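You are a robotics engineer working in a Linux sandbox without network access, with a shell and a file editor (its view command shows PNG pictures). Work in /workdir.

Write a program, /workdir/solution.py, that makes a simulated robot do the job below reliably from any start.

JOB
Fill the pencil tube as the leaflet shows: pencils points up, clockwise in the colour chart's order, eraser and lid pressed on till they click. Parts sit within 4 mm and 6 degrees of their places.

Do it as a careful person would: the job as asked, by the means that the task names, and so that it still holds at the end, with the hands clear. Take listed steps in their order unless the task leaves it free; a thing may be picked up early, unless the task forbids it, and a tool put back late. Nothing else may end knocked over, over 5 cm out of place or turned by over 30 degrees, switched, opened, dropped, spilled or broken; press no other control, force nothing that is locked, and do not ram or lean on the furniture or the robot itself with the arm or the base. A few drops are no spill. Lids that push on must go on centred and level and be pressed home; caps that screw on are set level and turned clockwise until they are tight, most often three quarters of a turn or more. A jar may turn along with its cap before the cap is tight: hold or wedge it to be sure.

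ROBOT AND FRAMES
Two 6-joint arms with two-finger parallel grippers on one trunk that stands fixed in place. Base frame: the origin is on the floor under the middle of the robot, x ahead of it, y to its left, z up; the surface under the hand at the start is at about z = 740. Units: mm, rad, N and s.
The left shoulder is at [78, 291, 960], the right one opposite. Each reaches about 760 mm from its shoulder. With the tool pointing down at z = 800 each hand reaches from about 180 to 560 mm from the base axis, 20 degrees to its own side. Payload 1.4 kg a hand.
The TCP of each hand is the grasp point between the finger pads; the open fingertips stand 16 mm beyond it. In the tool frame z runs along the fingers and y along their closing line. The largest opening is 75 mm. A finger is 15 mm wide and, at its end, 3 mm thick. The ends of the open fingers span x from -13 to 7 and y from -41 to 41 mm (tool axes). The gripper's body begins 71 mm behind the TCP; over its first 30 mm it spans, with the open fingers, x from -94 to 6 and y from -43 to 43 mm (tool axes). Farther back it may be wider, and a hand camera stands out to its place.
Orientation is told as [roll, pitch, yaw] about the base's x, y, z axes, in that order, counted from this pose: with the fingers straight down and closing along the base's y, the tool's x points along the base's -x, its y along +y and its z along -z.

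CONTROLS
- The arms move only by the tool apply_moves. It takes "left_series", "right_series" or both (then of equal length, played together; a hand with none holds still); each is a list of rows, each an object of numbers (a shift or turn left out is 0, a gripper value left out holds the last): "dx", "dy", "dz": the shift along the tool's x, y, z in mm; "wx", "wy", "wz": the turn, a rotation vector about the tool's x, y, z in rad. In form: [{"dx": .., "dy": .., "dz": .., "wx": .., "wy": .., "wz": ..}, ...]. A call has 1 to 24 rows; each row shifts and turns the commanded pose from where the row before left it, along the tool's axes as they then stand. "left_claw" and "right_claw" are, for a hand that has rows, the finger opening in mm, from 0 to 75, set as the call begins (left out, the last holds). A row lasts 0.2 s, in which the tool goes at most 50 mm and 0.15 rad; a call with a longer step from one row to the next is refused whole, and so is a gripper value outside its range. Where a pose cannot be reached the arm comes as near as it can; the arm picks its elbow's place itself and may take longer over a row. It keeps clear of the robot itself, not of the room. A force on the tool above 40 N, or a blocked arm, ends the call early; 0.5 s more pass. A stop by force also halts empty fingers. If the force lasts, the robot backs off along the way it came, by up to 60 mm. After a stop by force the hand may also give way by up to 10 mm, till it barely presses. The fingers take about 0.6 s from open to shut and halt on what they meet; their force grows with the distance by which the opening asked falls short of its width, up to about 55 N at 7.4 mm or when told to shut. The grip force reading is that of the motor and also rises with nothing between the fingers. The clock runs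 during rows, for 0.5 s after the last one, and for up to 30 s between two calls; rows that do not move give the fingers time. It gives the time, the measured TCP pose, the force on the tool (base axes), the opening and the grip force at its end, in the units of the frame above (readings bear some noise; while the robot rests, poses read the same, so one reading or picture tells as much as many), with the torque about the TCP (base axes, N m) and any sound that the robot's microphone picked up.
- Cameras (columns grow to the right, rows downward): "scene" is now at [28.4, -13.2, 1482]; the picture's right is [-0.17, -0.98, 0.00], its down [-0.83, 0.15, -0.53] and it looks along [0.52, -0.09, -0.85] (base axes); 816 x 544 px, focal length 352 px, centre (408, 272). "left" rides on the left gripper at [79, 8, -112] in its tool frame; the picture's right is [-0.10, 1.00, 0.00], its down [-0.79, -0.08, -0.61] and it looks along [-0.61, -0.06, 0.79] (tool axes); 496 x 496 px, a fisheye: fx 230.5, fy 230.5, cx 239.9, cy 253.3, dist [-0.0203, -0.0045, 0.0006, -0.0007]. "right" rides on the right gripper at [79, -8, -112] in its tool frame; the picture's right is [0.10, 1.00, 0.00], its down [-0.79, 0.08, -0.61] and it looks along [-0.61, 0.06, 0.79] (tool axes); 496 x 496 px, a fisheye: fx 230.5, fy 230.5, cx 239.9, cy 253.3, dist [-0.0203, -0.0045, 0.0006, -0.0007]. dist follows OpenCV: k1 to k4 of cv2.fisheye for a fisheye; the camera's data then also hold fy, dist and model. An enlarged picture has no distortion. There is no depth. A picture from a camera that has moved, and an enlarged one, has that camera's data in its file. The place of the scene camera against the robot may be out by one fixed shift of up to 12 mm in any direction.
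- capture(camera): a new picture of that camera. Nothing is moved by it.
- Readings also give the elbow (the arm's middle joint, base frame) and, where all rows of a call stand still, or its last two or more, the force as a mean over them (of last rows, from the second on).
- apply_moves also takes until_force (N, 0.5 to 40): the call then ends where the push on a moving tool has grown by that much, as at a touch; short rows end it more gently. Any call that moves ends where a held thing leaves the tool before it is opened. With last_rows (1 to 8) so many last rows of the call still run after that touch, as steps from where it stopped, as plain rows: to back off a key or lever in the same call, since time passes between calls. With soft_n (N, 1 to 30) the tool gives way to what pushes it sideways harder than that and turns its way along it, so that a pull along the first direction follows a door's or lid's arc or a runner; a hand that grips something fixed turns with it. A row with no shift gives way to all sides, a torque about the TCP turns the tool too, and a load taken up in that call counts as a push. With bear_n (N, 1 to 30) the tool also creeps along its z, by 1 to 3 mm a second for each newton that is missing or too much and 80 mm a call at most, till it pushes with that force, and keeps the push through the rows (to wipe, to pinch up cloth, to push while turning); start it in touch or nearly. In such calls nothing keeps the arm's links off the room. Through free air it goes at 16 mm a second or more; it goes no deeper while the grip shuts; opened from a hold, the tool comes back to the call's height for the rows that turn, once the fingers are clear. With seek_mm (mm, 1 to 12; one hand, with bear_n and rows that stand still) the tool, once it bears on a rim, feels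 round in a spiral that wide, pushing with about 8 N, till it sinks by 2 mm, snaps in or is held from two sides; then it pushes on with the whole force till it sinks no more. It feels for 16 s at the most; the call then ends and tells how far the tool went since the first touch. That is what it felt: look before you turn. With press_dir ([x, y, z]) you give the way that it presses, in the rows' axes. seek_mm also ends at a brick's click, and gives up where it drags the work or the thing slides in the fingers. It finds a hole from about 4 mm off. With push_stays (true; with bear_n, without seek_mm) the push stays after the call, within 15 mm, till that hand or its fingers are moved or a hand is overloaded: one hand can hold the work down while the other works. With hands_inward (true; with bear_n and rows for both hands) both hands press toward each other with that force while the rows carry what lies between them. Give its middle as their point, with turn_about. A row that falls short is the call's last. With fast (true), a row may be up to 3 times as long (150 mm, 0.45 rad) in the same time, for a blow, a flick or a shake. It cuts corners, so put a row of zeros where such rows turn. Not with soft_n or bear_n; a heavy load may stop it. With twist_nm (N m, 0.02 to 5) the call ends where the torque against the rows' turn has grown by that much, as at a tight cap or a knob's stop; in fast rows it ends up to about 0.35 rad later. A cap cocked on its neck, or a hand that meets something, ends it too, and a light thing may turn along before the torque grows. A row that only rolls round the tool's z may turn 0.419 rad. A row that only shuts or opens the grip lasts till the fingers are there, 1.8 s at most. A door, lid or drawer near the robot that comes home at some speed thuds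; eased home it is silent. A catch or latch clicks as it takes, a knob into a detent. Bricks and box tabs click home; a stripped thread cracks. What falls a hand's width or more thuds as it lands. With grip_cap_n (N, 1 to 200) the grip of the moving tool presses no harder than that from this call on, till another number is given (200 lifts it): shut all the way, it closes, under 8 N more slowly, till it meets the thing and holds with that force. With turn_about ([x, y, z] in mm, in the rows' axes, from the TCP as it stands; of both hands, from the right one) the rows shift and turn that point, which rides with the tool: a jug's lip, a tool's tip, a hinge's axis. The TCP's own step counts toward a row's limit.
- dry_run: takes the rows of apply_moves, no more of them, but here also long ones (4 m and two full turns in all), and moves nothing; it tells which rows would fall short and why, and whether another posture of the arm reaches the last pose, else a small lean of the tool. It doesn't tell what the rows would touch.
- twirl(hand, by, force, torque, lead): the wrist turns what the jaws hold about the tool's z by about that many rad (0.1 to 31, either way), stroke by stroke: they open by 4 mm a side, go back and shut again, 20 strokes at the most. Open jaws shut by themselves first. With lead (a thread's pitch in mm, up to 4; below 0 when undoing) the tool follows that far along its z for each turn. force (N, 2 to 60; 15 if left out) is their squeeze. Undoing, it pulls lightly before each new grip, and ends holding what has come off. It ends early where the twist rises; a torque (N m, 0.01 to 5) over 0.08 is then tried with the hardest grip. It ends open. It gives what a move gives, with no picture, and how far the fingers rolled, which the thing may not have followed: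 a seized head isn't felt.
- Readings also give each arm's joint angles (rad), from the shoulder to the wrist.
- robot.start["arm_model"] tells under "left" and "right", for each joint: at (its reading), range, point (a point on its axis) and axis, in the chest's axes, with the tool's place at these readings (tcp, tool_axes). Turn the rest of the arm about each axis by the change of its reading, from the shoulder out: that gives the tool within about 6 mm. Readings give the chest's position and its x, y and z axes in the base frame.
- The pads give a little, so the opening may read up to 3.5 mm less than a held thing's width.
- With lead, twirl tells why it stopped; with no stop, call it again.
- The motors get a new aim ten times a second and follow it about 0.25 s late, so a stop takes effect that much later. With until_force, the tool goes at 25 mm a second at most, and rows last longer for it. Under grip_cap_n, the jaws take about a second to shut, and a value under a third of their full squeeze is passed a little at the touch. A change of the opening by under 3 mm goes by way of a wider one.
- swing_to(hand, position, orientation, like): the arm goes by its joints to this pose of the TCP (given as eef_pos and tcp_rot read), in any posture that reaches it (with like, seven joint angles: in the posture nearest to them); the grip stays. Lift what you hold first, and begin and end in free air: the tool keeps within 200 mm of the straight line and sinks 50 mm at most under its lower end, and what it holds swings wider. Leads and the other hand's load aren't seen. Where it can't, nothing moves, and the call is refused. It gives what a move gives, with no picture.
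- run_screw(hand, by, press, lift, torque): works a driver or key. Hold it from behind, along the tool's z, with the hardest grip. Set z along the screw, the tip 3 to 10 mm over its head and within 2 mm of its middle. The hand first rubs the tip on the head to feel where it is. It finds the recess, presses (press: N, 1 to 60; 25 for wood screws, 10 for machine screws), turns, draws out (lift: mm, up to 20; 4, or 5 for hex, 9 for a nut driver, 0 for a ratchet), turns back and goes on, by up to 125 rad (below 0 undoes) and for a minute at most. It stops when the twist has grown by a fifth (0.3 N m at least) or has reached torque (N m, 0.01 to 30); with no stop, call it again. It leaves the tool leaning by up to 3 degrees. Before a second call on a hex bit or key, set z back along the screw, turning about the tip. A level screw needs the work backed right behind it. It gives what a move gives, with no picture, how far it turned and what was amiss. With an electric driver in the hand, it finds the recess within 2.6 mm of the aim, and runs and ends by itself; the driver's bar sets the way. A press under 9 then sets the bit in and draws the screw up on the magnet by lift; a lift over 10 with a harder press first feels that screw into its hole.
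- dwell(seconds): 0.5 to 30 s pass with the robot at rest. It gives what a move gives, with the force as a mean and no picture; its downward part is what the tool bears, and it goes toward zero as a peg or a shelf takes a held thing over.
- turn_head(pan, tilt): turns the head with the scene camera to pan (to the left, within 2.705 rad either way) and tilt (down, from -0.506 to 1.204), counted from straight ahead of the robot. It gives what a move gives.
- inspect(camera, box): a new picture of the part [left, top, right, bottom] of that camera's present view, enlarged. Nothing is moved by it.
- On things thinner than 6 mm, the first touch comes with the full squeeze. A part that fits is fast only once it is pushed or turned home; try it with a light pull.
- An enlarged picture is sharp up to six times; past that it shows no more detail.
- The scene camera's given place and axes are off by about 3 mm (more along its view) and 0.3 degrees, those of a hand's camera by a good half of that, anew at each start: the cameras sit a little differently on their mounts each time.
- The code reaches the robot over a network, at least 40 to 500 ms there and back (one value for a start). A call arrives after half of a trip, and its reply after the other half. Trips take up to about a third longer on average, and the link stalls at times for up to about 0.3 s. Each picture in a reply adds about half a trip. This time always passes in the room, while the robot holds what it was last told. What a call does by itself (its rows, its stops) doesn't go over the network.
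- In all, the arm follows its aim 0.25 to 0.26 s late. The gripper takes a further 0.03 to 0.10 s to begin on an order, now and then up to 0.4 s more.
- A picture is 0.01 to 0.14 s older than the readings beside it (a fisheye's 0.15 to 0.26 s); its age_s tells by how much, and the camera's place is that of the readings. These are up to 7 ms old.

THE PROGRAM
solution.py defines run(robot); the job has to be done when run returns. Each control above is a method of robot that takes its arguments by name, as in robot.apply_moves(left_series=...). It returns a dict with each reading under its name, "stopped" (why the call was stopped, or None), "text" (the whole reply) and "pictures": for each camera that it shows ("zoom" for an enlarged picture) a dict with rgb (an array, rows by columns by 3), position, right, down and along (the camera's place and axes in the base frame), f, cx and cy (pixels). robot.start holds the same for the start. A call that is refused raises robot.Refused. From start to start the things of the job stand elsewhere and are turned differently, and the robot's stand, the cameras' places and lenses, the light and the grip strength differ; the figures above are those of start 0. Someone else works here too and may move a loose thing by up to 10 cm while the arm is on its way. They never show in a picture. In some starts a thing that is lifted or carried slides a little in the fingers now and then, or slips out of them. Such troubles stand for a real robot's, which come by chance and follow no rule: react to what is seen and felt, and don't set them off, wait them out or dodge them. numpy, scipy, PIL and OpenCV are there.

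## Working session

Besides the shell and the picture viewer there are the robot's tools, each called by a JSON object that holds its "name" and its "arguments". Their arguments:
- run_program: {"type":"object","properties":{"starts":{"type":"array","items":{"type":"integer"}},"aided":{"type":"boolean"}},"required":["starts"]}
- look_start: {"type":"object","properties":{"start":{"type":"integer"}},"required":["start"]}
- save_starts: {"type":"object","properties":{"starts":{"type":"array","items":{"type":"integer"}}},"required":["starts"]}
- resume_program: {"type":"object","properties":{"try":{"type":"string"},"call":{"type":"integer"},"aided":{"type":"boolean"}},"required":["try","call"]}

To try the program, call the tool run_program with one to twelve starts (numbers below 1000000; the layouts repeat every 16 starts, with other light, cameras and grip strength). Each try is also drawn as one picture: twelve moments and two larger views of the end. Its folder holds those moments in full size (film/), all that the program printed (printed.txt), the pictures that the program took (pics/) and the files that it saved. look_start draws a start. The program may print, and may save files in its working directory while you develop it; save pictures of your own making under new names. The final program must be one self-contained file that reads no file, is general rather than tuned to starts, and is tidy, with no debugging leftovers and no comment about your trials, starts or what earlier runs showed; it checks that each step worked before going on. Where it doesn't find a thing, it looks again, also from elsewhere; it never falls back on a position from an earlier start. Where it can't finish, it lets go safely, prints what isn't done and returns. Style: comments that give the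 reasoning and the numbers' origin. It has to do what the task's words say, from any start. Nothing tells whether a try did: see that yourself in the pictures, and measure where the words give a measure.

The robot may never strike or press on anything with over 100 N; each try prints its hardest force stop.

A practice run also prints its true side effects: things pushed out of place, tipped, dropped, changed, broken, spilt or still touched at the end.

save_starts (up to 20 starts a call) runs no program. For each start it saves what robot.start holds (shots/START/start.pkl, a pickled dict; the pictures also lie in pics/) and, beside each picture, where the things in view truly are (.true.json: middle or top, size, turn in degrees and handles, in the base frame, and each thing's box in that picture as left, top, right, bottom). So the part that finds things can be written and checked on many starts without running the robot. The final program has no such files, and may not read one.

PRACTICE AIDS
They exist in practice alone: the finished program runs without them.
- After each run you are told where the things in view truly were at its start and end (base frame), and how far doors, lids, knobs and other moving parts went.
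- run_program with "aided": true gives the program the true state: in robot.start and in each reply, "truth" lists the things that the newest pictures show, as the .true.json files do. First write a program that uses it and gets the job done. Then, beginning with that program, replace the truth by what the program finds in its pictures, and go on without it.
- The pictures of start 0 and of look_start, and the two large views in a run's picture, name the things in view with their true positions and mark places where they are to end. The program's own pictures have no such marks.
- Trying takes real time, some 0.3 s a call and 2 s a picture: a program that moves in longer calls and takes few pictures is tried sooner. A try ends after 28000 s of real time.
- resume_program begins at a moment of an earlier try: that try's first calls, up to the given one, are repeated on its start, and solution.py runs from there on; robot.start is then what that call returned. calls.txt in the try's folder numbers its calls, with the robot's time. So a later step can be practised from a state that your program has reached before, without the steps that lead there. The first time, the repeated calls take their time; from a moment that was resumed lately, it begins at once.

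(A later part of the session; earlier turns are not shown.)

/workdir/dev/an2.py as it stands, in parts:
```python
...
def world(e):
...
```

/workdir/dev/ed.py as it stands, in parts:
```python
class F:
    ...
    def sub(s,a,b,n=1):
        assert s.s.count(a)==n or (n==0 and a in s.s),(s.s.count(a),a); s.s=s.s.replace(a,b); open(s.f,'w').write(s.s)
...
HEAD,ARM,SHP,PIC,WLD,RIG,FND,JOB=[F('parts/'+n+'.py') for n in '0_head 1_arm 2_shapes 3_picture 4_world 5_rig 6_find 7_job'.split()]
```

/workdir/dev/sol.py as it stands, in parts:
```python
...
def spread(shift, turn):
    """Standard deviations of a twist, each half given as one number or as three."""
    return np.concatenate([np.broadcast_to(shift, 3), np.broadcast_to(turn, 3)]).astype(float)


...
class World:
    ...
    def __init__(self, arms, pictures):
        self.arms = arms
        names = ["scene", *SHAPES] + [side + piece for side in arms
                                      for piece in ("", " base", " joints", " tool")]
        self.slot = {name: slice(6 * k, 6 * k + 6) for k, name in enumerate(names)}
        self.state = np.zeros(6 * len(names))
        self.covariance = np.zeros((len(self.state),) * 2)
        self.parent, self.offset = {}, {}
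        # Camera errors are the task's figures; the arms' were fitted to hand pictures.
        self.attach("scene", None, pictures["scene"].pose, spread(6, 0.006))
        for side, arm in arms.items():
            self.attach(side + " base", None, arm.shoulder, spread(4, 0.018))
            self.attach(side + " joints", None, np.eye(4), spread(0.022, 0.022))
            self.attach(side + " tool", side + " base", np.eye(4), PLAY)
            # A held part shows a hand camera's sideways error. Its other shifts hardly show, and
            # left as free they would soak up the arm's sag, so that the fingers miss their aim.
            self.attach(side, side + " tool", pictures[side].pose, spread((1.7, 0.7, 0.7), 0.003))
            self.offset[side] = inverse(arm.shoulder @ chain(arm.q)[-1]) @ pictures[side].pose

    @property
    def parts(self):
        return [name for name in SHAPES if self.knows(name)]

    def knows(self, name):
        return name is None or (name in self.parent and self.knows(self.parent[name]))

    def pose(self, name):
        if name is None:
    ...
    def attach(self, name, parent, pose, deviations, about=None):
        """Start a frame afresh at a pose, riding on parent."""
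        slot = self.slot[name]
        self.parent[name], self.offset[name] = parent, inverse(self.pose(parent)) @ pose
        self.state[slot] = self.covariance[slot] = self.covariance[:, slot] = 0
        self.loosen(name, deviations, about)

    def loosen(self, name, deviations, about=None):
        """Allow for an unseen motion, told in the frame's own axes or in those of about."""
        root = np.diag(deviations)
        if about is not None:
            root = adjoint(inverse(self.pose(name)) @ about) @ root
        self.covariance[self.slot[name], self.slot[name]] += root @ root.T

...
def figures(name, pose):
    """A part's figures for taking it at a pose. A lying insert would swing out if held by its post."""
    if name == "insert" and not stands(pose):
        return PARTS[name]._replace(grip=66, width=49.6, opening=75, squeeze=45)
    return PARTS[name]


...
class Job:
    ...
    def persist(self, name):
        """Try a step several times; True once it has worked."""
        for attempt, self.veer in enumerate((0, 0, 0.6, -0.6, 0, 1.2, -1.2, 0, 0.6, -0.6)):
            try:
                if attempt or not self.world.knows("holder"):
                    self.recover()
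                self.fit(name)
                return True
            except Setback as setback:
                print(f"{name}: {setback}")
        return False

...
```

```bash
cd /workdir/dev; cat > e7.py <<'EOF'
from ed import *
WLD.sub('''        # Camera errors are the task's figures; the arms' were fitted to hand pictures.
''','''        # The cameras' errors are the task's figures.
''')
WLD.sub('''            self.attach(side + " base", None, arm.shoulder, spread(4, 0.018))
            self.attach(side + " joints", None, np.eye(4), spread(0.022, 0.022))
''','''            self.attach(side + " base", None, arm.shoulder, np.zeros(6))
            self.attach(side + " joints", None, np.eye(4), np.zeros(6))
''')
WLD.sub('''@ pictures[side].pose

    @property''','''@ pictures[side].pose
        self.distrust_arms()

    def distrust_arms(self):
        """Allow for the arms' full errors, whose sizes were fitted to hand pictures."""
        for side in self.arms:
            self.loosen(side + " base", spread(4, 0.018))
            self.loosen(side + " joints", spread(0.022, 0.022))

    @property''')
JOB.sub('''            try:
                if attempt or not''','''            if attempt == 3:  # their errors may have been learnt from a part that had just been moved
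                self.world.distrust_arms()
            try:
                if attempt or not''')
EOF
python3 e7.py && ./build.sh && python3 undef.py sol.py | grep -v "^unused \."; cat parts/3_picture.py; sed -n 1,80p parts/6_find.py
```

```text
unused globals {'FINGER', 'run', 'SHAFT'}
unused methods []
unread attrs set()
long []

# ------------------------------------------------------------------ pictures

DIRECTIONS = 8  # edge directions that are told apart in the coarse search


def colour_features(tint):
    """Hue and brightness of colours, scaled so that shading moves them by about 1."""
    total = tint.sum(-1, keepdims=True) + 0.05
    return np.concatenate([tint / total / 0.07, np.log(total) / 0.6], axis=-1)


class Picture:
    """One picture, with its lens and the maps that the outline search reads."""

    def __init__(self, camera, data, wood=None):
        self.camera = camera
        self.pose = from_axes(data["position"], data["right"], data["down"], data["along"])
        self.pose = from_twist(twist_of(self.pose))  # the axes come rounded: square them up
        self.focal, self.centre = data["f"], np.array([data["cx"], data["cy"]])
        self.fisheye = data["dist"] if data.get("model") == "fisheye" else None
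        self.rgb = data["rgb"].astype(np.float32)
        self.size = np.array(self.rgb.shape[1::-1])
        self.wood = self.wood_colour() if wood is None else wood
        self.likenesses = {}

    def project(self, points):
        """Pixels of points given in the camera's axes."""
        across, depth = points[..., :2], np.maximum(points[..., 2:], 1)
        if self.fisheye is None:
            return across * (self.focal / depth) + self.centre
        radius = np.linalg.norm(across, axis=-1, keepdims=True) + 1e-9
        angle = np.arctan2(radius, depth)
        bent = angle * np.polyval([*self.fisheye[::-1], 1], angle ** 2)
        return across * (self.focal * bent / radius) + self.centre

    def cells(self, points):
        """Columns and rows of the pixels nearest to points given in the camera's axes."""
        pixels = np.moveaxis(self.project(points), -1, 0)
        return [np.clip(values + 0.5, 0, size - 1).astype(int) for values, size in zip(pixels, self.size)]

    def like(self, colour, points):
        """0 to 1 for points in the camera's axes: how like this colour the picture is there."""
        x, y = self.cells(points)
        return self.likeness(colour)[y, x] / 255

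    def share(self, pencil, points):
        """The share of points (camera's axes) whose colour is more like this pencil's than any other's."""
        x, y = self.cells(points)
        chart = colour_features(np.array([COLOURS[name] for name in PENCILS]) * STANDING)
        nearest = np.linalg.norm(self.features[y, x][:, None] - chart, axis=-1).argmin(1)
        return np.mean(nearest == PENCILS.index(pencil))

    def shows(self, points, border=4):
        """Which points (camera's axes) fall into the picture; a fisheye ends 61 degrees out."""
        pixels = self.project(points)
        inside = ((pixels > border) & (pixels < self.size - 1 - border)).all(-1)
        return inside & (unit(points)[..., 2] > np.cos(np.radians(61)))

    def sample(self, pixels):
        return cv2.remap(self.rgb, pixels.astype(np.float32), None, cv2.INTER_LINEAR,
                         borderMode=cv2.BORDER_REPLICATE)

    def wood_colour(self):
        """The usual colour among the warm, moderately saturated spots of the table in view."""
        spots = carry(inverse(self.pose), table_grid(10))
        colours = self.sample(self.project(spots[self.shows(spots)])[None])[0] + 1
        steps = -np.diff(np.log(colours), axis=1)
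        return np.median(colours[((steps > 0.1) & (steps < 0.65)).all(1)], axis=0)

    @cached_property
    def features(self):
        return colour_features(cv2.GaussianBlur(self.rgb, (0, 0), 0.6) / self.wood)

    def likeness(self, colour):
        """Map of how like this colour the pixels are, 0 to 255."""
        if colour not in self.likenesses:
            gap = self.features - colour_features(np.float32(COLOURS[colour]))
            squares = np.einsum("ijk,ijk->ij", gap, gap)
            self.likenesses[colour] = (255 * np.exp(-0.5 * squares)).astype(np.uint8)
        return self.likenesses[colour]

    @cached_property
    def edge_maps(self):
        """For each direction, a map of how clearly an edge runs that way, 0 to 255."""
        smooth = cv2.GaussianBlur(self.rgb, (0, 0), 0.8)
        dx, dy = (cv2.Sobel(smooth, -1, *order, scale=1 / 8) for order in ((1, 0), (0, 1)))
        xx, yy, xy = (np.einsum("ijk,ijk->ij", a, b) for a, b in ((dx, dx), (dy, dy), (dx, dy)))
        scale = 1 / (xx + yy + self.faint ** 2)
        plus, cross = (xx - yy) * scale, 2 * xy * scale  # the gradient's doubled angle
        doubled = 2 * np.pi * np.arange(DIRECTIONS) / DIRECTIONS
        return [cv2.addWeighted(plus, 400 * np.cos(a), cross, 400 * np.sin(a), -145, dtype=cv2.CV_8U)
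                for a in doubled]

    @property
    def faint(self):
        """The gradient (levels per pixel) that the wood's grain and the noise reach."""
        return 0.018 * self.wood.mean()

    def edges_near(self, pixels, normals, reach):
        """For each pixel the offset along its normal to the likeliest edge, and its clearness."""
        offsets = np.arange(-np.ceil(reach) - 2, np.ceil(reach) + 2.1, 0.5)
        line = pixels[:, None] + offsets[:, None] * normals[:, None]
        tangents = (normals[:, ::-1] * [1, -1])[:, None]
        strip = np.mean([self.sample(line + k * tangents) for k in (-1.5, 0, 1.5)], axis=0)
        slope = 2 * np.linalg.norm(gaussian_filter1d(strip, 1.4, axis=1, order=1), axis=2)
        before, here, after = slope[:, :-2], slope[:, 1:-1], slope[:, 2:]
        peak = (here >= before) & (here > after) & (abs(offsets[1:-1]) <= reach)
        best = np.argmax(peak * here * np.exp(-(offsets[1:-1] / reach) ** 2), axis=1)
        peak, before, here, after = (a[np.arange(len(best)), best] for a in (peak, before, here, after))
        between_samples = 0.25 * (before - after) / np.minimum(before - 2 * here + after, -1e-6)
        return ((offsets[1:-1][best] + between_samples) * peak,
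                peak * here ** 2 / (here ** 2 + self.faint ** 2))


def table_grid(step):
    """Spots on the table wherever an arm could work, out to 780 mm from a shoulder."""
    x, y = np.meshgrid(np.arange(230, 800, step), np.arange(-720, 560, step))
    spots = np.column_stack([x.ravel(), y.ravel(), np.full(x.size, TABLE)])
    return spots[np.hypot(spots[:, 0] - 60, abs(spots[:, 1]) - 300) < 780]


def point_motions(outline):
    """How each outline point moves with a twist of its part; turning a round part moves none."""
    motions = np.zeros((len(outline.points), 3, 6))
    motions[:, :, :3] = np.eye(3)
    for k, (axis, arms) in enumerate(zip((X, Y, Z), (outline.points, outline.points, outline.spins))):
        motions[:, :, 3 + k] = np.cross(axis, arms)
    return motions


def in_picture(picture, pose, outline):
    """Pixels and unit normals of an outline, and the normal shifts per twist and per swelling."""
    points = carry(pose, outline.points)
    pixels = picture.project(points)
    per_mm = np.dstack([picture.project(points + 0.1 * axis) - pixels for axis in pose[:3, :3].T]) / 0.1
    normals = unit(np.einsum("nij,nj->ni", per_mm, outline.tangents))[:, ::-1] * [1, -1]
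    across = np.einsum("ni,nij->nj", normals, per_mm)
    swelling = np.sign((across * outline.outward).sum(1)) * np.linalg.norm(across, axis=1)
    return pixels, normals, np.einsum("nj,njk->nk", across, point_motions(outline)), swelling


def pencil_foot(picture, pose, seen):
    """Where a pencil's own colour ends: pixels per twist and pixels missing. None if it is not plain.

    The flanks fit as well at any length, and the foot's outline is lost among other edges.
    """
    eye, heights = inverse(pose)[:3, 3], np.arange(-40, 60, 0.5)
    aside = unit(np.cross(Z, eye))
    # Three lines run on the pencil and two beside it.
    lines = np.outer(heights, Z) + np.outer((-2, 0, 2, -6.5, 6.5), aside)[:, None]
    # What comes within 7 mm of the axis, as the insert under the foot does, hides none of the pencil.
    plain = np.all([seen(line + 7 * unit(eye)) for line in lines[:3]], axis=0)
    plain = binary_erosion(plain, iterations=6)
    body = plain & (heights > 10)
    if body.sum() < 16:
        return None
    colours = colour_features(picture.sample(picture.project(carry(pose, lines))) / picture.wood)
    own = np.median(colours[:3, body], axis=1, keepdims=True)
    # Along a pencil the colour strays by 0.6 at most; what lies beyond it differs by 1.2 or more.
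    votes = np.clip(2 - np.median(np.linalg.norm(colours[:3] - own, axis=-1), axis=0) / 0.45, -1, 1)
    alike = np.linalg.norm(colours[3:] - own[1], axis=-1).max(0) < 0.9  # a ground of the same colour
    sums = np.cumsum(votes * plain * ~(alike & (votes > 0)))
    end = sums.argmin()
    # A true end is one sharp step, while a shadow on the shaft sets in gently.
    below, above = (colours[:3].take(end + way * np.arange(2, 7), 1, mode="clip").mean(1)
                    for way in (-1, 1))
    if np.ptp(heights[sums < sums.min() + 5]) > 12 or np.median(np.linalg.norm(above - below, axis=1)) < 1:
        return None
    expected = 0.4 - 2.4 * abs(eye[2]) / np.hypot(*eye[:2])  # seen aslant, the rim reaches past the axis
    slope = in_picture(picture, pose, Outline(*np.array([[Z * expected], [aside], [ZERO], [ZERO]])))[2][0]
    return slope, slope[2] * (heights[end] - expected)


class Template:
    """A part's outline and paint at one pose, to be scored at many poses near it."""

    def __init__(self, picture, pose, outline, paints):
        _, normals, self.shifts, _ = in_picture(picture, pose, outline)
        direction = np.round(np.arctan2(normals[:, 1], normals[:, 0]) * DIRECTIONS / np.pi) % DIRECTIONS
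        self.picture = picture
        self.maps = picture.edge_maps + [picture.likeness(colour) for colour, _ in paints]
        self.layers = np.concatenate([direction] + [np.full(len(spots), DIRECTIONS + k)
                                                    for k, (_, spots) in enumerate(paints)]).astype(int)
        points = np.vstack([outline.points] + [spots for _, spots in paints])
        painted = self.layers >= DIRECTIONS
        self.weights = np.where(painted, 0.3 / max(painted.sum(), 1), 0.7 / len(normals)) / 255
        spins = np.vstack([outline.spins, np.zeros((painted.sum(), 3))])
        self.points = carry(pose, points)
        self.motions = pose[:3, :3] @ point_motions(Outline(points, None, None, spins))

    def scores(self, twists, leeway):
        """0 to 1 for each twist, letting every point miss by up to leeway pixels."""
        moved = self.points + (twists @ self.motions.reshape(-1, 6).T).reshape(len(twists), -1, 3)
        x, y = self.picture.cells(moved)
        left, top = max(x.min() - leeway, 0), max(y.min() - leeway, 0)
        window = np.s_[top:y.max() + leeway + 1, left:x.max() + leeway + 1]
        brush = np.ones((2 * leeway + 1,) * 2, np.uint8)
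        maps = np.array([cv2.dilate(layer[window], brush) for layer in self.maps])
        return maps[self.layers, y - top, x - left] @ self.weights

    def search(self, covariance, count=1500):
        """The best twist within a covariance: a swarm of trials, drawn ever closer together."""
        random = np.random.default_rng(0)
        root = np.linalg.cholesky(covariance)
        modes = root @ np.linalg.svd(self.shifts @ root, full_matrices=False)[2].T
        sweep = np.percentile(abs(self.shifts @ modes), 95, axis=0) + 1e-9  # pixels per sigma
        leeway = 1
        while np.prod(np.maximum(2.5 * sweep / leeway, 1)) > count:
            leeway = int(leeway * 1.3) + 1
        count = int(np.clip(20 * np.prod(np.maximum(2.5 * sweep / leeway, 1)), 200, count))
        trials = 1.4 * random.standard_normal((count, len(sweep)))
        while True:
            merit = self.scores(trials @ modes.T, leeway) - 0.004 * (trials ** 2).sum(1)
            best = trials[np.argsort(-merit)[:count // 12]]
            if leeway == 0:
                return modes @ best[0]
            scatter = np.minimum(0.6 * leeway / sweep, 0.5) * random.standard_normal((11, *best.shape))
            trials, leeway = np.vstack([best, *(best + scatter)]), leeway // 2


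# ------------------------------------------------------------------ finding parts

RACK = 761.4  # height of a pencil's axis in the tray's racks
UPRIGHT = 0.1  # added to the score of a standing pose, as parts are moved more often than toppled

# A place where a part may be: the poses to try there, how far off they may be (told in the
# axes of place, which is a pose as well), and the camera that saw it.
Guess = namedtuple("Guess", "score place poses deviations camera")


def lying(middle, axis, length):
    """The pose of a part that lies with its middle at a point; its x is upright."""
    return along(middle - axis * length / 2, axis, np.cross(Z, axis))


def rests(name):
    """The poses in which a round part can rest around the origin: standing, then lying every way."""
    shape = SHAPES[name]
    ways = circle(1, 0, int(shape.height / 3) + 8)  # from one to the next, its ends move 8 mm at most
    return [np.eye(4)] + [lying(Z * shape.radius, way, shape.height) for way in ways]


def likenesses(name, pose):
    """The poses in which a round part has much the same outline: turned, and if it lies, end for end."""
    shape = SHAPES[name]
    body = shape.solids[shape.solids[:, 1] > shape.radius / 2, 3].max()
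    ends = [pose] if stands(pose) else [pose, pose @ frame(Z * body, X * np.pi)]
    turns = np.radians((0, 12, 24)) if shape.marks else [0]  # the holes repeat every 36 degrees
    return [end @ frame(turn=Z * turn) for end in ends for turn in turns]


def best_shift(world, picture, name, pose, shifts, fresh):
    """The best of some shifts of a part from a pose, as its score and the shifted pose."""
    shape, back = SHAPES[name], inverse(world.pose(picture.camera))
    colour, spots = shape.paints[0]
    spots = carry(pose, spots) + shifts[:, None]
    likely = picture.like(colour, carry(back, spots)).mean(1) > 0.15
    shifts = shifts[likely & (fresh(spots).mean(1) > 0.4) if fresh else likely]
    if not len(shifts):
        return 0, pose
    eye = inverse(back @ pose)[:3, 3]
    outline = shape.outline(eye)
    keep = ~shape.hides(outline.points, eye, -0.5) & ~outline.spins.any(1)
    template = Template(picture, back @ pose, Outline(*(a[keep] for a in outline)), shape.paints)
    scores = template.scores(np.hstack([shifts @ pose[:3, :3], 0 * shifts]), 2 if fresh else 1)
    return scores.max(), shifted(pose, shifts[scores.argmax()])


def round_guesses(world, picture, name, fresh):
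    """The best-scoring place of a round part in each cell of the table that a picture shows."""
    back, hidden = inverse(world.pose(picture.camera)), world.blinds(picture.camera)
    shape, cell = SHAPES[name], 80
    ways, lean = [np.eye(4)], 0.003
    if fresh and name != "holder":
        ways, lean = rests(name), 0.07  # rad: a fallen part may lie with one end on a tray's rim
    # The holder stands on the table, which fixes all heights; the rest may be 6 mm up, in a tray.
    lift = 0 if name == "holder" else 3
    deviations = spread((6, 6, max(lift, 0.3)), (lean, lean, 0.1))
    for middle in table_grid(cell) + Z * lift:
        if not picture.shows(carry(back, middle), -40):
            continue
        pixel = np.linalg.norm(carry(back, middle)) / picture.focal
        step = max((4 if fresh else 2.5) * pixel, 2.0)
        steps = np.arange(-cell / 2, cell / 2 + step, step)
        shifts = np.array(list(itertools.product(steps, steps, [0])))
        trials = [best_shift(world, picture, name, shifted(way, middle), shifts, fresh) for way in ways]
        scores, poses = zip(*sorted(trials, key=lambda trial: -trial[0] - UPRIGHT * stands(trial[1]))[:5])
        place = carry(poses[0], Z * shape.height / 2)
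        if scores[0] and not hidden(place[None], name)[0]:
            poses = [likeness for pose in poses for likeness in likenesses(name, pose)]
            yield Guess(scores[0], frame(place), poses, deviations, picture.camera)


def pencil_guesses(world, picture, name, fresh):
    """Where a picture shows a bar of a pencil's colour and length, in the racks or anywhere."""
    back = inverse(world.pose(picture.camera))

    def like(points):
        return picture.like(name, carry(back, points))
```

```bash
cd /workdir/dev; (timeout 400 python3 mock.py 9 -p red,orange > /tmp/m9.txt 2>&1 &) ; timeout 400 python3 mock.py 5 -p red -e "moved('eraser',[-40,60,0]),drop('insert',[400,-330],2.5)"; timeout 300 python3 mock.py 11 -p none -e "drop('eraser',[611,-97],1.57)"; cat /tmp/m9.txt
```

```text
93 insert: the insert has slid in the fingers
187 eraser: the right camera does not show the eraser where it was
339 The pencil tube is filled and closed.
start 5 calls 339 t 35 missing [] gaps [(29, 3), (27, 5)]
143 eraser: the eraser has slid in the fingers
317 eraser: the eraser has slid in the fingers
401 eraser: the insert is not where it was
521 eraser: the eraser does not go home on the insert
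615 The pencil tube is filled and closed.
start 11 calls 615 t 53 missing [] gaps [(293, -179), (292, -172), (285, -167), (291, -163)]
379 The pencil tube is filled and closed.
start 9 calls 379 t 35 missing [] gaps []
```

```bash
cd /workdir; ls dev | head -50; diff <(cat dev/sol.py) solution.py | wc -l; wc -l dev/sol.py; tail -80 mock/11/log.txt
```

```text
__pycache__
an1.py
an2.py
an3.py
an4.py
an5.py
an6.py
base.py
bp.py
bp2.py
build.sh
bundle.py
cal.pkl
cc.py
col.py
dat.py
droptest.py
e3.py
e4.py
e5.py
e6.py
e7.py
e83.py
ed.py
ef.py
ends.py
es.py
es2.py
extra.json
fit0.py
geo1.py
geo2.py
geo3.py
geo4.py
h.py
ho.py
ho2.py
jd.py
jf.py
jp.py
jp2.py
jr.py
jv.py
kin0.py
mock.py
mont.py
parts
parts_019
parts_021
parts_023
381
2043 dev/sol.py
545 LOOK right f1962 eraser:q0.80/34 d0.0 
546  sr 2.5 -22.1 14.4 -27.7 > -0.8 0.3 -0.1 r -1 3 11 
547 LOOK right f1891 eraser:q0.80/34 d0.0 
548 CONFIRM eraser True g1.00 [288.5  62.9 747.5]
549  sr 1.8 -14.9 9.4 -17.9 > -0.8 0.8 -0.5 r -0 2 37 
550 LOOK right f1863 eraser:q0.80/34 d0.0 
551 CLAW right (0, 40) w16.5 grip 0 F[0 0 0] 
552  sr 8.0 0.0 0.0 35.0 > 0.0 -0.0 0.8 r -5 6 -0 
552 == approach 0.8614984282536801
553 TRAVEL right t=357.8 to [512.4 -98.6 916.8] room 0.91 w16.5 
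554 LOOK right f1404 eraser:q0.80/20 d0.4 | [  6.8   1.3 140.6] lean [-20   4] sd [3.6 4.1 4.6]
555 LOOK right f639 eraser:q0.80/21 d0.0 insert:q0.80/106 d0.0 tube:q0.80/103 d0.3 | [  6.7   1.5 140.6] lean [-19   5] sd [0.6 0.6 0.4]
556  sr 1.5 0.0 -3.4 -10.8 > -0.0 -0.5 -1.1 r 2 -3 -1 
557  sr 1.5 -0.0 -3.9 -11.8 > 0.0 -0.6 -0.4 r 7 -2 40 
557 == insert 0.8614984282536801
558 LOOK right f801 eraser:q0.80/21 d0.0 insert:q0.80/99 d0.0 tube:q0.80/100 d0.0 | [  0.6   0.2 119.4] lean [9 0] sd [0.5 0.6 0.3]
559 LOOK scene f1905 eraser:hid insert:q0.80/74 d0.0 tube:q0.80/118 d0.0 | [  0.6   0.2 119.4] lean [9 0] sd [0.5 0.6 0.3]
560  sr 0.6 0.0 -0.6 -4.9 > 0.4 -0.3 0.1 r 0 -2 73 
560 == sink 0.8614984282536801
561  sr 0.6 0.4 -0.3 -4.0 > -0.2 -0.1 -0.8 r 4 -2 67 F 0 0 0 push 0 z 111.2 
562  sr 0.6 -0.2 -0.1 -3.6 > 0.0 -0.1 -0.3 r 3 1 67 F 0 0 0 push 0 z 107.9 
563  sr 0.6 0.0 -0.1 -3.0 > -0.2 -0.2 -0.7 r 4 -2 67 F 0 0 0 push 0 z 105.6 
564 HEARD snap apply_moves
564  sr 0.6 -0.2 -0.2 -2.6 > -0.3 -0.2 -0.4 r 2 2 67 F 0 0 0 push 0 z 103.4 
564 == release
566 CLAW right (40,) w40 grip 0 F[0 0 0] 
567  sr 8.0 -5.6 -5.9 23.4 > 0.2 -1.0 0.7 r 9 12 8 
568  sr 8.0 -2.7 -3.4 12.0 > 0.3 -0.9 1.3 r 19 5 12 
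569  sr 8.0 -2.3 -4.3 13.3 > 0.5 -0.8 1.0 r 1 -1 -1 
570 LOOK right f594 eraser:q0.80/34 d0.0 insert:q0.80/72 d0.0 | [  0.  -0. 104.] lean [0 0] sd [0.3 0.3 0.4]
571 TRAVEL right t=366.8 to [ 249.9 -539.2 1053.6] room 0.74 w40.0 
573 LOOK scene f1912 eraser:q0.80/34 d0.0 insert:q0.80/68 d0.0 | [ -0.   0. 104.] lean [0 0] sd [0.3 0.2 0.4]
573 == fit lid
574 LOOK scene f1905 lid:q0.80/136 d0.0 
574 == take lid 75
575 TRAVEL right t=370.0 to [ 579.8 -310.4  949.7] room 1.12 w75.0 
576 LOOK right f538 lid:q0.80/132 d0.1 
577  sr 6.0 12.3 -0.4 -22.9 > 0.2 -0.1 -1.1 r 1 7 -2 
578  sr 6.0 12.5 -0.5 -24.1 > 0.8 -0.3 0.2 r 0 -3 -2 
579 LOOK right f539 lid:q0.80/132 d0.0 
580  sr 2.5 18.7 -0.6 -32.3 > 0.3 -0.2 -0.3 r 1 -0 -3 
581 LOOK right f490 lid:q0.80/132 d0.0 
582  sr 1.8 12.2 -0.5 -21.9 > 1.4 -0.2 0.5 r 1 -4 -3 
583 LOOK right f461 lid:q0.80/132 d0.0 
584 CLAW right (0, 25) w58.1 grip 0 F[0 0 0] 
585  sr 8.0 0.0 0.0 35.0 > 0.6 -0.0 2.1 r -0 -3 0 
585 == approach 1.0114959499808736
586 TRAVEL right t=377.4 to [ 512.3 -106.5 1066.5] room 0.46 w58.1 
587 LOOK right f294 lid:q0.80/116 d0.8 | [  0.5  -0.3 207.7] lean [-1  0] sd [2.6 2.5 1.8]
588 LOOK scene f1912 lid:q0.80/46 d0.1 tube:q0.80/130 d0.0 holder:q0.80/68 d0.0 | [  0.4  -0.2 207.7] lean [-1  0] sd [0.9 1.  1.3]
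589  sr 1.5 -0.2 -0.4 -15.7 > -0.1 -0.0 0.1 r 1 -0 -4 
590 LOOK right f404 lid:q0.80/42 d0.0 tube:q0.80/126 d0.0 holder:q0.80/39 d0.0 | [  0.   -0.1 191.9] lean [1 0] sd [0.5 0.5 0.4]
591  sr 2.5 -0.0 -0.0 -22.5 > 0.3 0.1 0.8 r 2 -3 -4 
592  sr 2.5 0.1 0.0 -22.2 > -0.5 -0.2 0.2 r 1 -0 -4 
593  sr 2.5 -0.2 -0.1 -22.1 > 0.1 0.0 -0.5 r 2 -4 -4 
594  sr 2.5 -0.0 -0.0 -22.5 > -0.3 -0.1 -0.7 r 1 0 -4 
595 LOOK right f689 lid:q0.80/42 d0.0 tube:q0.80/104 d0.0 holder:q0.80/21 d0.1 | [  0.1  -0.2 102.7] lean [0 0] sd [0.3 0.3 0.3]
596  sr 1.5 -0.2 -0.1 -7.7 > 0.3 0.1 -0.4 r 1 1 -4 
596 == insert 1.0114959499808736
597 LOOK right f696 lid:q0.80/42 d0.0 tube:q0.80/99 d0.0 holder:q0.80/22 d0.0 | [-0.1  0.3 95.4] lean [0 1] sd [0.3 0.4 0.4]
598 LOOK scene f1905 lid:q0.80/46 d0.0 tube:q0.80/104 d0.0 holder:q0.80/96 d0.0 | [-0.1  0.3 95.4] lean [0 1] sd [0.2 0.3 0.3]
599  sr 0.6 0.3 0.1 -4.9 > -0.1 -0.0 -1.7 r 2 -2 -4 
599 == sink 1.0114959499808736
600  sr 0.6 -0.1 -0.0 -4.0 > -0.1 0.1 -0.8 r 5 -3 -15 F 0 0 0 push 0 z 88.9 
601  sr 0.6 -0.1 0.1 -5.2 > -0.4 -0.2 -0.6 r 3 -1 -12 F 0 0 0 push 0 z 84.3 
602  sr 0.6 -0.4 -0.2 -7.4 > -0.4 -0.2 -0.7 r 2 3 -12 F 0 0 0 push 0 z 77.6 
603  sr 0.6 -0.3 -0.2 -4.5 > 0.2 -0.0 -0.5 r 4 -4 -12 F 0 0 0 push 0 z 73.5 
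604  sr 0.6 0.2 -0.0 -3.0 > 0.2 -0.0 -0.1 r 4 -2 -12 F 0 0 0 push 0 z 70.6 
605 LOOK right f684 lid:q0.80/42 d0.0 tube:q0.80/98 d0.0 holder:q0.80/21 d0.0 | [ 0.   0.3 70.6] lean [ 3 -2] sd [0.3 0.4 0.5]
606 HEARD snap apply_moves
606  sr 0.6 0.2 -0.0 -3.0 > -0.0 -0.1 -0.8 r 4 -4 -12 F 0 0 0 push 0 z 68.5 
606 == release
608 CLAW right (75,) w75 grip 0 F[0 0 0] 
609  sr 8.0 -6.1 -10.0 21.8 > 0.6 -1.4 0.9 r -5 7 4 
610  sr 8.0 -2.7 -5.7 11.3 > -0.1 0.3 1.2 r -0 -3 3 
611  sr 8.0 -2.9 -5.4 12.6 > 0.4 -1.1 1.5 r 1 -2 -1 
612 LOOK right f357 lid:q0.80/132 d0.0 tube:q0.80/94 d0.0 | [ 0.  -0.  68.5] lean [0 0] sd [0.2 0.3 0.4]
613 TRAVEL right t=390.2 to [ 250.1 -539.5 1054. ] room 0.74 w75.0 
615 LOOK scene f1905 lid:q0.80/136 d0.0 tube:q0.80/96 d0.0 | [-0.  -0.  68.5] lean [0 0] sd [0.2 0.2 0.3]
615 PRINT The pencil tube is filled and closed.
```

```bash
cd /workdir; awk '$1>=270 && $1<=345' mock/11/log.txt | cut -c1-200
```

```text
270  sr 1.5 0.1 0.3 -4.0 > 1.0 0.4 0.7 r 1 -5 2 F 0 0 0 push 0 z 104.9 
271  sr 1.5 1.0 0.4 -1.5 > 1.5 0.5 0.9 r 2 -6 2 F 0 0 0 push 0 z 102.4 
273 LOOK right f875 eraser:hid insert:hid tube:hid | [ -0.6   0.5 102.4] lean [ 2 -5] sd [5.7 2.1 4. ]
274 LOOK scene f1905 eraser:q0.30/34 d174.7 insert:q0.80/79 d0.0 tube:q0.80/128 d0.0 | [ -0.6   0.5 102.4] lean [ 2 -5] sd [5.6 1.7 4. ]
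274 == sink 1.0114870265062212
275  sr 0.6 0.6 0.5 0.6 > 0.3 0.3 -0.7 r -1 -1 197 F 0 0 0 push 0 z 103.7 
279 LOOK right f761 eraser:hid insert:hid tube:hid | [ -0.3   0.3 103.7] lean [-1  0] sd [6.6 2.2 5. ]
280 LOOK scene f1905 eraser:q0.30/34 d232.3 insert:q0.80/79 d0.0 tube:q0.80/129 d0.0 | [ -0.3   0.3 103.7] lean [-1  0] sd [6.6 2.2 5. ]
281  sr 1.2 0.3 0.3 7.3 > -0.3 0.1 -0.0 r -2 1 0 
282 LOOK scene f1905 eraser:q0.30/34 d232.6 insert:q0.80/86 d0.0 | [ -0.1  -0.3 111. ] lean [-1  0] sd [6.8 2.4 5.3]
283 LOOK right f711 eraser:hid insert:hid | [ -0.1  -0.3 111. ] lean [-1  0] sd [6.8 2.4 5.3]
284  sr 1.5 -0.5 -0.2 -4.0 > 1.1 0.2 0.3 r -1 -3 0 F 0 0 0 push 0 z 106.0 
285  sr 1.5 1.1 0.2 -2.4 > 0.9 0.1 0.2 r -2 0 1 F 0 0 0 push 0 z 103.9 
287 LOOK right f740 eraser:hid insert:hid tube:hid | [ -0.7   0.7 103.9] lean [-1  0] sd [7.1 2.6 5.4]
288 LOOK scene f1905 eraser:q0.30/34 d232.4 insert:q0.80/79 d0.0 tube:q0.80/128 d0.0 | [ -0.7   0.7 103.9] lean [-1  0] sd [7.  2.3 5.4]
288 == sink 1.0114870265062212
289  sr 0.6 0.9 0.5 -0.9 > -0.0 -0.1 -0.3 r -2 2 289 F 0 0 0 push 0 z 103.3 
297 LOOK right f541 eraser:hid insert:hid tube:hid | [  0.1  -0.  103.3] lean [-1  2] sd [7.9 3.  8.1]
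298 LOOK scene f1905 eraser:q0.30/34 d346.8 insert:q0.80/79 d0.0 tube:q0.80/129 d0.0 | [  0.1  -0.  103.3] lean [-1  2] sd [7.8 3.  8.1]
299  sr 1.2 -0.1 -0.1 7.7 > -0.3 -0.2 -0.0 r -1 2 1 
300 LOOK scene f1905 eraser:q0.30/34 d345.9 insert:q0.80/86 d0.0 | [  0.2  -0.3 111. ] lean [-1  1] sd [8.1 3.1 8.4]
301 LOOK right f518 eraser:hid insert:hid | [  0.2  -0.3 111. ] lean [-1  1] sd [8.1 3.1 8.4]
302  sr 1.5 -0.5 -0.7 -4.0 > 0.4 0.4 -0.2 r 5 2 2 F 0 0 0 push 0 z 106.8 
303  sr 1.5 0.4 0.4 -2.7 > -0.0 0.1 -0.4 r 4 5 6 F 0 0 0 push 0 z 105.3 
305 LOOK right f525 eraser:hid insert:hid tube:hid | [ -0.8   0.4 105.3] lean [2 5] sd [8.5 3.3 8.6]
306 LOOK scene f1905 eraser:q0.30/34 d347.2 insert:q0.80/81 d0.0 tube:q0.80/128 d0.0 | [ -0.8   0.4 105.3] lean [2 5] sd [8.4 3.1 8.6]
306 == sink 1.0114870265062212
308  sr 0.6 0.6 0.7 -2.3 > 32.2 -1.2 12.7 r -30 -151 -180 F 0 0 0 push 0 z 90.4 
312 LOOK right f648 eraser:hid insert:hid tube:hid | [-6.  32.7 90.4] lean [  18 -152] sd [9.1 3.2 8.3]
313 LOOK scene f1912 eraser:q0.30/34 d347.2 insert:q0.80/104 d0.0 tube:q0.80/133 d0.0 | [-6.  32.7 90.4] lean [  18 -152] sd [9.1 3.2 8.3]
314 LOOK right f648 eraser:hid insert:hid tube:hid | [-6.  32.7 90.4] lean [  18 -152] sd [14.7  4.1 13.5]
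315 LOOK scene f1912 eraser:q0.30/34 d349.5 insert:q0.80/104 d0.0 tube:q0.80/133 d0.0 | [-6.  32.7 90.4] lean [  18 -152] sd [14.6  4.  13.5]
316 LOOK right f380 eraser:hid insert:hid tube:hid | [-6.  32.7 90.4] lean [  18 -152] sd [48.1 10.6 44.4]
317 LOOK scene f1398 eraser:q0.30/34 d359.2 insert:q0.80/104 d0.0 tube:q0.80/133 d0.0 | [-6.  32.7 90.4] lean [  18 -152] sd [48.1 10.6 44.4]
317 PRINT eraser: the eraser has slid in the fingers
317 == recover
318 CLAW right (0, 40) w16.5 grip 0 F[0 0 0] 
320  sr 8.0 0.0 0.0 23.2 > -0.2 0.0 0.6 r 0 1 -0 
321  sr 8.0 -0.2 0.0 23.8 > -0.8 0.1 1.0 r 0 3 -0 
322 TRAVEL right t=193.4 to [ 250.3 -539.8 1054. ] room 0.74 w16.5 
324 LOOK scene f1912 holder:q0.80/98 d0.0 
324 == fit eraser
324 == set_down
325 LOOK right f230 eraser:hid | [-477.    39.6  629. ] lean [719  77] sd [50.9 11.4 46.9]
326 LOOK right f230 eraser:hid | [-477.    39.6  629. ] lean [719  77] sd [68.5 15.  63.2]
329 TRAVEL right t=198.4 to [386.4 -13.5 796.3] room 0.64 w16.5 
330  sr 2.0 1.1 5.2 -15.8 > -0.9 -0.2 -1.5 r -4 0 3 
331  sr 2.0 0.2 5.1 -17.3 > -0.3 1.1 -0.7 r -17 -7 1 
332  sr 1.5 -0.3 1.1 -4.0 > 0.2 1.3 1.0 r -15 -11 6 F 0 0 0 push 0 z 220.4 
333  sr 1.5 0.2 1.3 -4.0 > -0.1 1.0 0.6 r -15 -10 6 F 0 0 0 push 0 z 215.9 
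334  sr 1.5 -0.1 1.0 -4.0 > -0.4 0.7 0.1 r -15 -10 6 F 0 0 0 push 0 z 211.8 
335  sr 1.5 -0.4 0.7 -4.0 > -0.1 1.0 0.8 r -13 -13 6 F 0 0 0 push 0 z 206.3 
336  sr 1.5 -0.1 1.0 -2.0 > -0.1 1.0 1.0 r -12 -13 6 F 0 0 0 push 0 z 203.0 
338 CLAW right (40,) w40 grip 0 F[0 0 0] 
339  sr 8.0 1.6 2.9 24.5 > -0.2 0.3 0.7 r -3 -3 -0 
340  sr 8.0 0.7 1.6 12.6 > 0.1 0.5 1.0 r -3 -5 1 
341  sr 8.0 0.8 2.2 13.7 > 0.3 0.9 1.7 r -4 -9 1 
342 TRAVEL right t=208.6 to [ 249.7 -540.1 1054.2] room 0.74 w40.0 
344 LOOK scene f1912 eraser:q0.30/34 d275.3 
345 LOOK scene f1912 eraser:q0.30/34 d278.2 
```

```bash
cd /workdir/dev; cat mock.py
```

```text
"""offline stand-in: ideal kinematics + friction, fits from the truth. usage: mock.py starts.. [-e event]"""
import sys,os,glob,json,pickle,time,traceback
sys.path.insert(0,'/workdir/dev')
import h,sol
from h import *
rng=np.random.default_rng(1)
def truths(s):
    T={}
    for k in range(s%16,48,16):
        for f in glob.glob(f'/workdir/shots/{k}/pics/*true.json'):
            for t in json.load(open(f))['things']: T.setdefault(NAMES.get(t['name'],t['name']),t)
    T.update({k:v for k,v in json.load(open('/workdir/dev/extra.json')).get(str(s%16),{}).items() if k not in T})
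    P={}
    for n,t in T.items():
        if n in PENCILS:
            a=np.radians(t['yaw']+90);ax=np.array([np.cos(a),np.sin(a),0]);P[n]=along(np.array(t['centre'])+Z*.4-87.5*ax,ax,np.cross(Z,ax))
        elif n in SHAPES: P[n]=frame([*t['centre'][:2],t['foot_top_z'][0]],Z*np.radians(t['yaw']))
    return P
class Mock:
    class Refused(Exception): pass
    def __init__(s,n,events=()):
        s.start=pickle.load(open(f'/workdir/shots/{n}/start.pkl','rb'));s.arms={k:Arm(k,s.start) for k in('left','right')}
        s.views={k:Picture(k,v) for k,v in s.start['pictures'].items()};s.w=World(s.arms,s.views);s.t=0;s.events=list(events);s.gap={};s.n=0
        P=truths(n);s.missing=[k for k in SHAPES if k not in P]
        for k,p in P.items(): s.w.attach(k,None,p,np.zeros(6))
        s.snapped=set();s.grip={k:None for k in s.arms}
    def put(s,n,parent,pose): s.w.attach(n,parent,pose,np.zeros(6))
    def apply_moves(s,**k):
        r={'stopped':None,'text':''};w=s.w;s.n+=1
        for side,arm in s.arms.items():
            rows=k.get(side+'_series')
            if not rows: continue
            assert 1<=len(rows)<=24
            c=k.get(side+'_claw');other=s.arms['left' if side=='right' else 'right']
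            if c is not None:
                assert 0<=c<=75
                if c>0:
                    arm.width=c;n=s.grip[side];s.grip[side]=arm.holds=None
                    if n and s.grip[other.side]!=n:
                        b=PARTS[n].base;T=w.relative(n,b);m=min(HOLES,key=lambda x:np.hypot(*(x-T[:3,3])[:2])) if n in PENCILS else Z*PARTS[n].mouth
                        if np.hypot(*(T[:3,3]-m)[:2])<3 and T[2,3]<m[2]: s.put(n,b,w.pose(b)@frame([*m[:2],PARTS[n].seat],Z*bearing(T[:,0])))
                        else: p=w.pose(n);p=shifted(p,Z*(TABLE-carry(p,SHAPES[n].skin)[:,2].min()));s.put(n,None,p);log('MOCK set down',n,p[:3,3],p[:3,2])
                elif not s.grip[side]:
                    arm.width=0.;pad=carry(w.pose(side+' tool'),PAD)
                    for n in PARTS:
                        p=carry(inverse(w.pose(n)),pad) if w.knows(n) else [99]*3
                        if np.hypot(*p[:2])<11 and 0<p[2]<SHAPES[n].height and not(n=='tube' and p[2]>80):
                            arm.width=(49.6 if n=='insert' and p[2]<80 else PARTS[n].width)-.5;s.grip[side]=arm.holds=n;other.holds=None if other.holds==n else other.holds;s.put(n,side+' tool',w.pose(n))
            cmd=chain(arm.aim)[-1]
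            for row in rows:
                tw=np.array([row.get(x,0) for x in('dx','dy','dz','wx','wy','wz')]);assert np.linalg.norm(tw[:3])<=50 and np.linalg.norm(tw[3:])<=.15,tw
                cmd=cmd@from_twist(tw);a=joints_for(cmd);s.t+=.2
                if a is None or room_left(a)<0 or arm.trunk_gap(a)<0: r['row out of reach']=1;log('MOCK unreachable',a,None if a is None else (room_left(a),arm.trunk_gap(a)),arm.aim);arm.aim=arm.q.copy();break
                arm.aim=a;F=FRICTION+.0007*rng.standard_normal(6);arm.q=np.where(abs(a-arm.q)>FRICTION+1e-4,a-np.sign(a-arm.q)*F,arm.q)
                if len(rows)>6:
                    pad=carry(w.pose(side+' tool'),PAD)
                    g=w.clearance(arm,arm.q,w.obstacles(arm,[other.holds]))
                    if g<8: s.gap[s.n]=min(s.gap.get(s.n,99),round(float(g)))
            n=arm.holds
            if n and PARTS[n].press and n not in s.snapped and w.knows(PARTS[n].base):
                T=w.relative(n,PARTS[n].base)
                if np.hypot(*T[:2,3])<3 and T[2,3]<PARTS[n].seat+.8: r['heard']='snap';s.snapped.add(n)
            for e in list(s.events):
                if e(s,arm,r): s.events.remove(e)
        for side,arm in s.arms.items():
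            T=w.pose(side+' tool')@frame(turn=-Y*np.pi)
            r.update({side+'_eef_pos':T[:3,3].tolist(),side+'_tcp_rot':[np.arctan2(T[2,1],T[2,2]),-np.arcsin(T[2,0]),np.arctan2(T[1,0],T[0,0])],side+'_width':arm.width,side+'_joint angles':[0]*7,side+'_force':[0,0,0],side+'_gripper_force':0})
        r['time']=round(s.t,1);return r
    def swing_to(s,hand,position,orientation,like):
        arm=s.arms[hand];T=np.eye(4);T[:3,:3]=Rotation.from_euler('xyz',orientation).as_matrix();T[:3,3]=position
        a=joints_for(inverse(arm.shoulder)@T@frame(turn=Y*np.pi));assert abs(a-arm.aim).max()<.05,(a,arm.aim);arm.aim=a;return s.apply_moves()
    def data(s,camera,T,**k):
        d=dict(s.start['pictures'][camera]);d.update(position=T[:3,3],right=T[:3,0],down=T[:3,1],along=T[:3,2],**k);return d
    def capture(s,camera): return {'pictures':{camera:s.data(camera,s.w.pose(camera))}}
    def inspect(s,camera,box):
        v=s.views[camera];l,t,r,b=box;assert r>l and b>t and l>=0 and t>=0 and r<=v.size[0] and b<=v.size[1],box
        if v.fisheye is not None: raise_=max(np.hypot(x-v.centre[0],y-v.centre[1]) for x in(l,r) for y in(t,b))>250;assert not raise_,box
        k=min(v.size[0]/(r-l),v.size[1]/(b-t));c=np.array([l+r,t+b])/2
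        if v.fisheye is None: return {'pictures':{'zoom':s.data(camera,s.w.pose(camera),f=v.focal*k,cx=(v.centre[0]-c[0])*k+v.size[0]/2,cy=(v.centre[1]-c[1])*k+v.size[1]/2)}}
        u=(np.array([[x,y] for x in(l,r) for y in(t,b)])-v.centre)/v.focal;a=np.linalg.norm(u,axis=1,keepdims=True)+1e-9;u=u*np.tan(a*(1+.022*a*a))/a
        f=496/np.ptp(u,axis=0).max();m=(u.max(0)+u.min(0))/2
        return {'pictures':{'zoom':s.data(camera,s.w.pose(camera),f=f,cx=248-f*m[0],cy=248-f*m[1],model=None)}}
def fit(s,pic,name):
    start=s.relative(name,pic.camera);prior,m=s.doubt(name,pic.camera);prior+=np.diag(FIT_FLOOR**2)
    o,_=s.visible(pic,name,start,s.blinds(pic.camera))
    if len(o.points)<10: return None
    true=M.w.relative(name,pic.camera);tw=twist_of(inverse(start)@true)
    if name!='insert': tw=twist_of(inverse(start)@true@frame(turn=-Z*bearing((inverse(start)@true)[:,0])))
    else: a=bearing((inverse(start)@true)[:,0]);tw=twist_of(inverse(start)@true@frame(turn=-Z*round(a/.62832)*.62832))
    _,_,S,_=in_picture(pic,start,o);N=S.T@S/(0.6+.08*np.linalg.norm(S[:,:3],axis=1).mean())**2*.5;C=np.linalg.inv(np.linalg.inv(prior)+N);est=C@N@tw
    ok=est@np.linalg.solve(prior,est)<25
    return Fit(name,pic.camera,.8 if ok else .3,.8,len(S),est,C,prior,s.covariance@m.T@np.linalg.inv(prior),start)
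def find(s,names,pictures,fresh=None):
    list(pictures)
    for n in names:
        s.world.forget(n)
        if M.w.knows(n) and M.w.parent[n] is None: s.world.attach(n,None,M.w.pose(n),spread(3,.004));s.rig.look('scene',[n])
    return all(s.world.knows(n) for n in names)
def moved(name,d):
    def e(s,arm,r):
        if np.linalg.norm(s.w.pose(arm.side+' tool')[:3,3]-s.w.pose(name)[:3,3])<(260 if name=='holder' else 200) and (name=='holder')==bool(arm.holds):
            s.put(name,None,shifted(s.w.pose(name),np.array(d)));log('MOCK moved',name);return 1
    return e
def drop(name,place,yaw,lying=True,after=6):
    c=[0]
    def e(s,arm,r):
        c[0]+=arm.holds==name
        if c[0]>after:
            ax=np.array([np.cos(yaw),np.sin(yaw),0]);s.put(name,None,along(np.array([*place,TABLE+SHAPES[name].radius]),ax,np.cross(Z,ax)) if lying else frame([*place,TABLE]))
            s.grip[arm.side]=arm.holds=None;arm.width=0.;r['stopped']='left the tool';arm.aim=arm.q.copy();log('MOCK dropped',name);return 1
    return e
def like(o):
    def f(s,c,p):
        if c!='wood': return o(s,c,p)
        p=carry(s.pose,p);ok=(p[:,0]>300)&(p[:,0]<730)
        for n in M.w.parts:
            if not M.w.parent[n]: ok&=np.linalg.norm(p[:,None,:2]-carry(M.w.pose(n),SHAPES[n].skin)[::4,:2],axis=2).min(1)>(30 if n in PENCILS else 10)
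        return ok*1.
    return f
Picture.like=like(Picture.like);Picture.share=lambda *a:0
if __name__=='__main__':
    a=sys.argv[1:];ev=a[a.index('-e')+1] if '-e' in a else '';only=a[a.index('-p')+1].split(',') if '-p' in a else None
    n=int(a[0]);d=f'/workdir/mock/{n}';os.makedirs(d,exist_ok=True);os.chdir(d)
    World.fit=fit;Finder.find=find;h.LIGHT=True
    if only: 
        o=Job.persist;Job.persist=lambda s,k:o(s,k) if k in only or k not in PENCILS else True
    M=Mock(n,eval('['+ev+']'));t=time.time()
    try: sol.run(install(M))
    except Exception: print(traceback.format_exc(limit=-3))
    print('start',n,'calls',h.SPY.n,'t',round(time.time()-t),'missing',M.missing,'gaps',sorted(M.gap.items(),key=lambda x:x[1])[:4])
```

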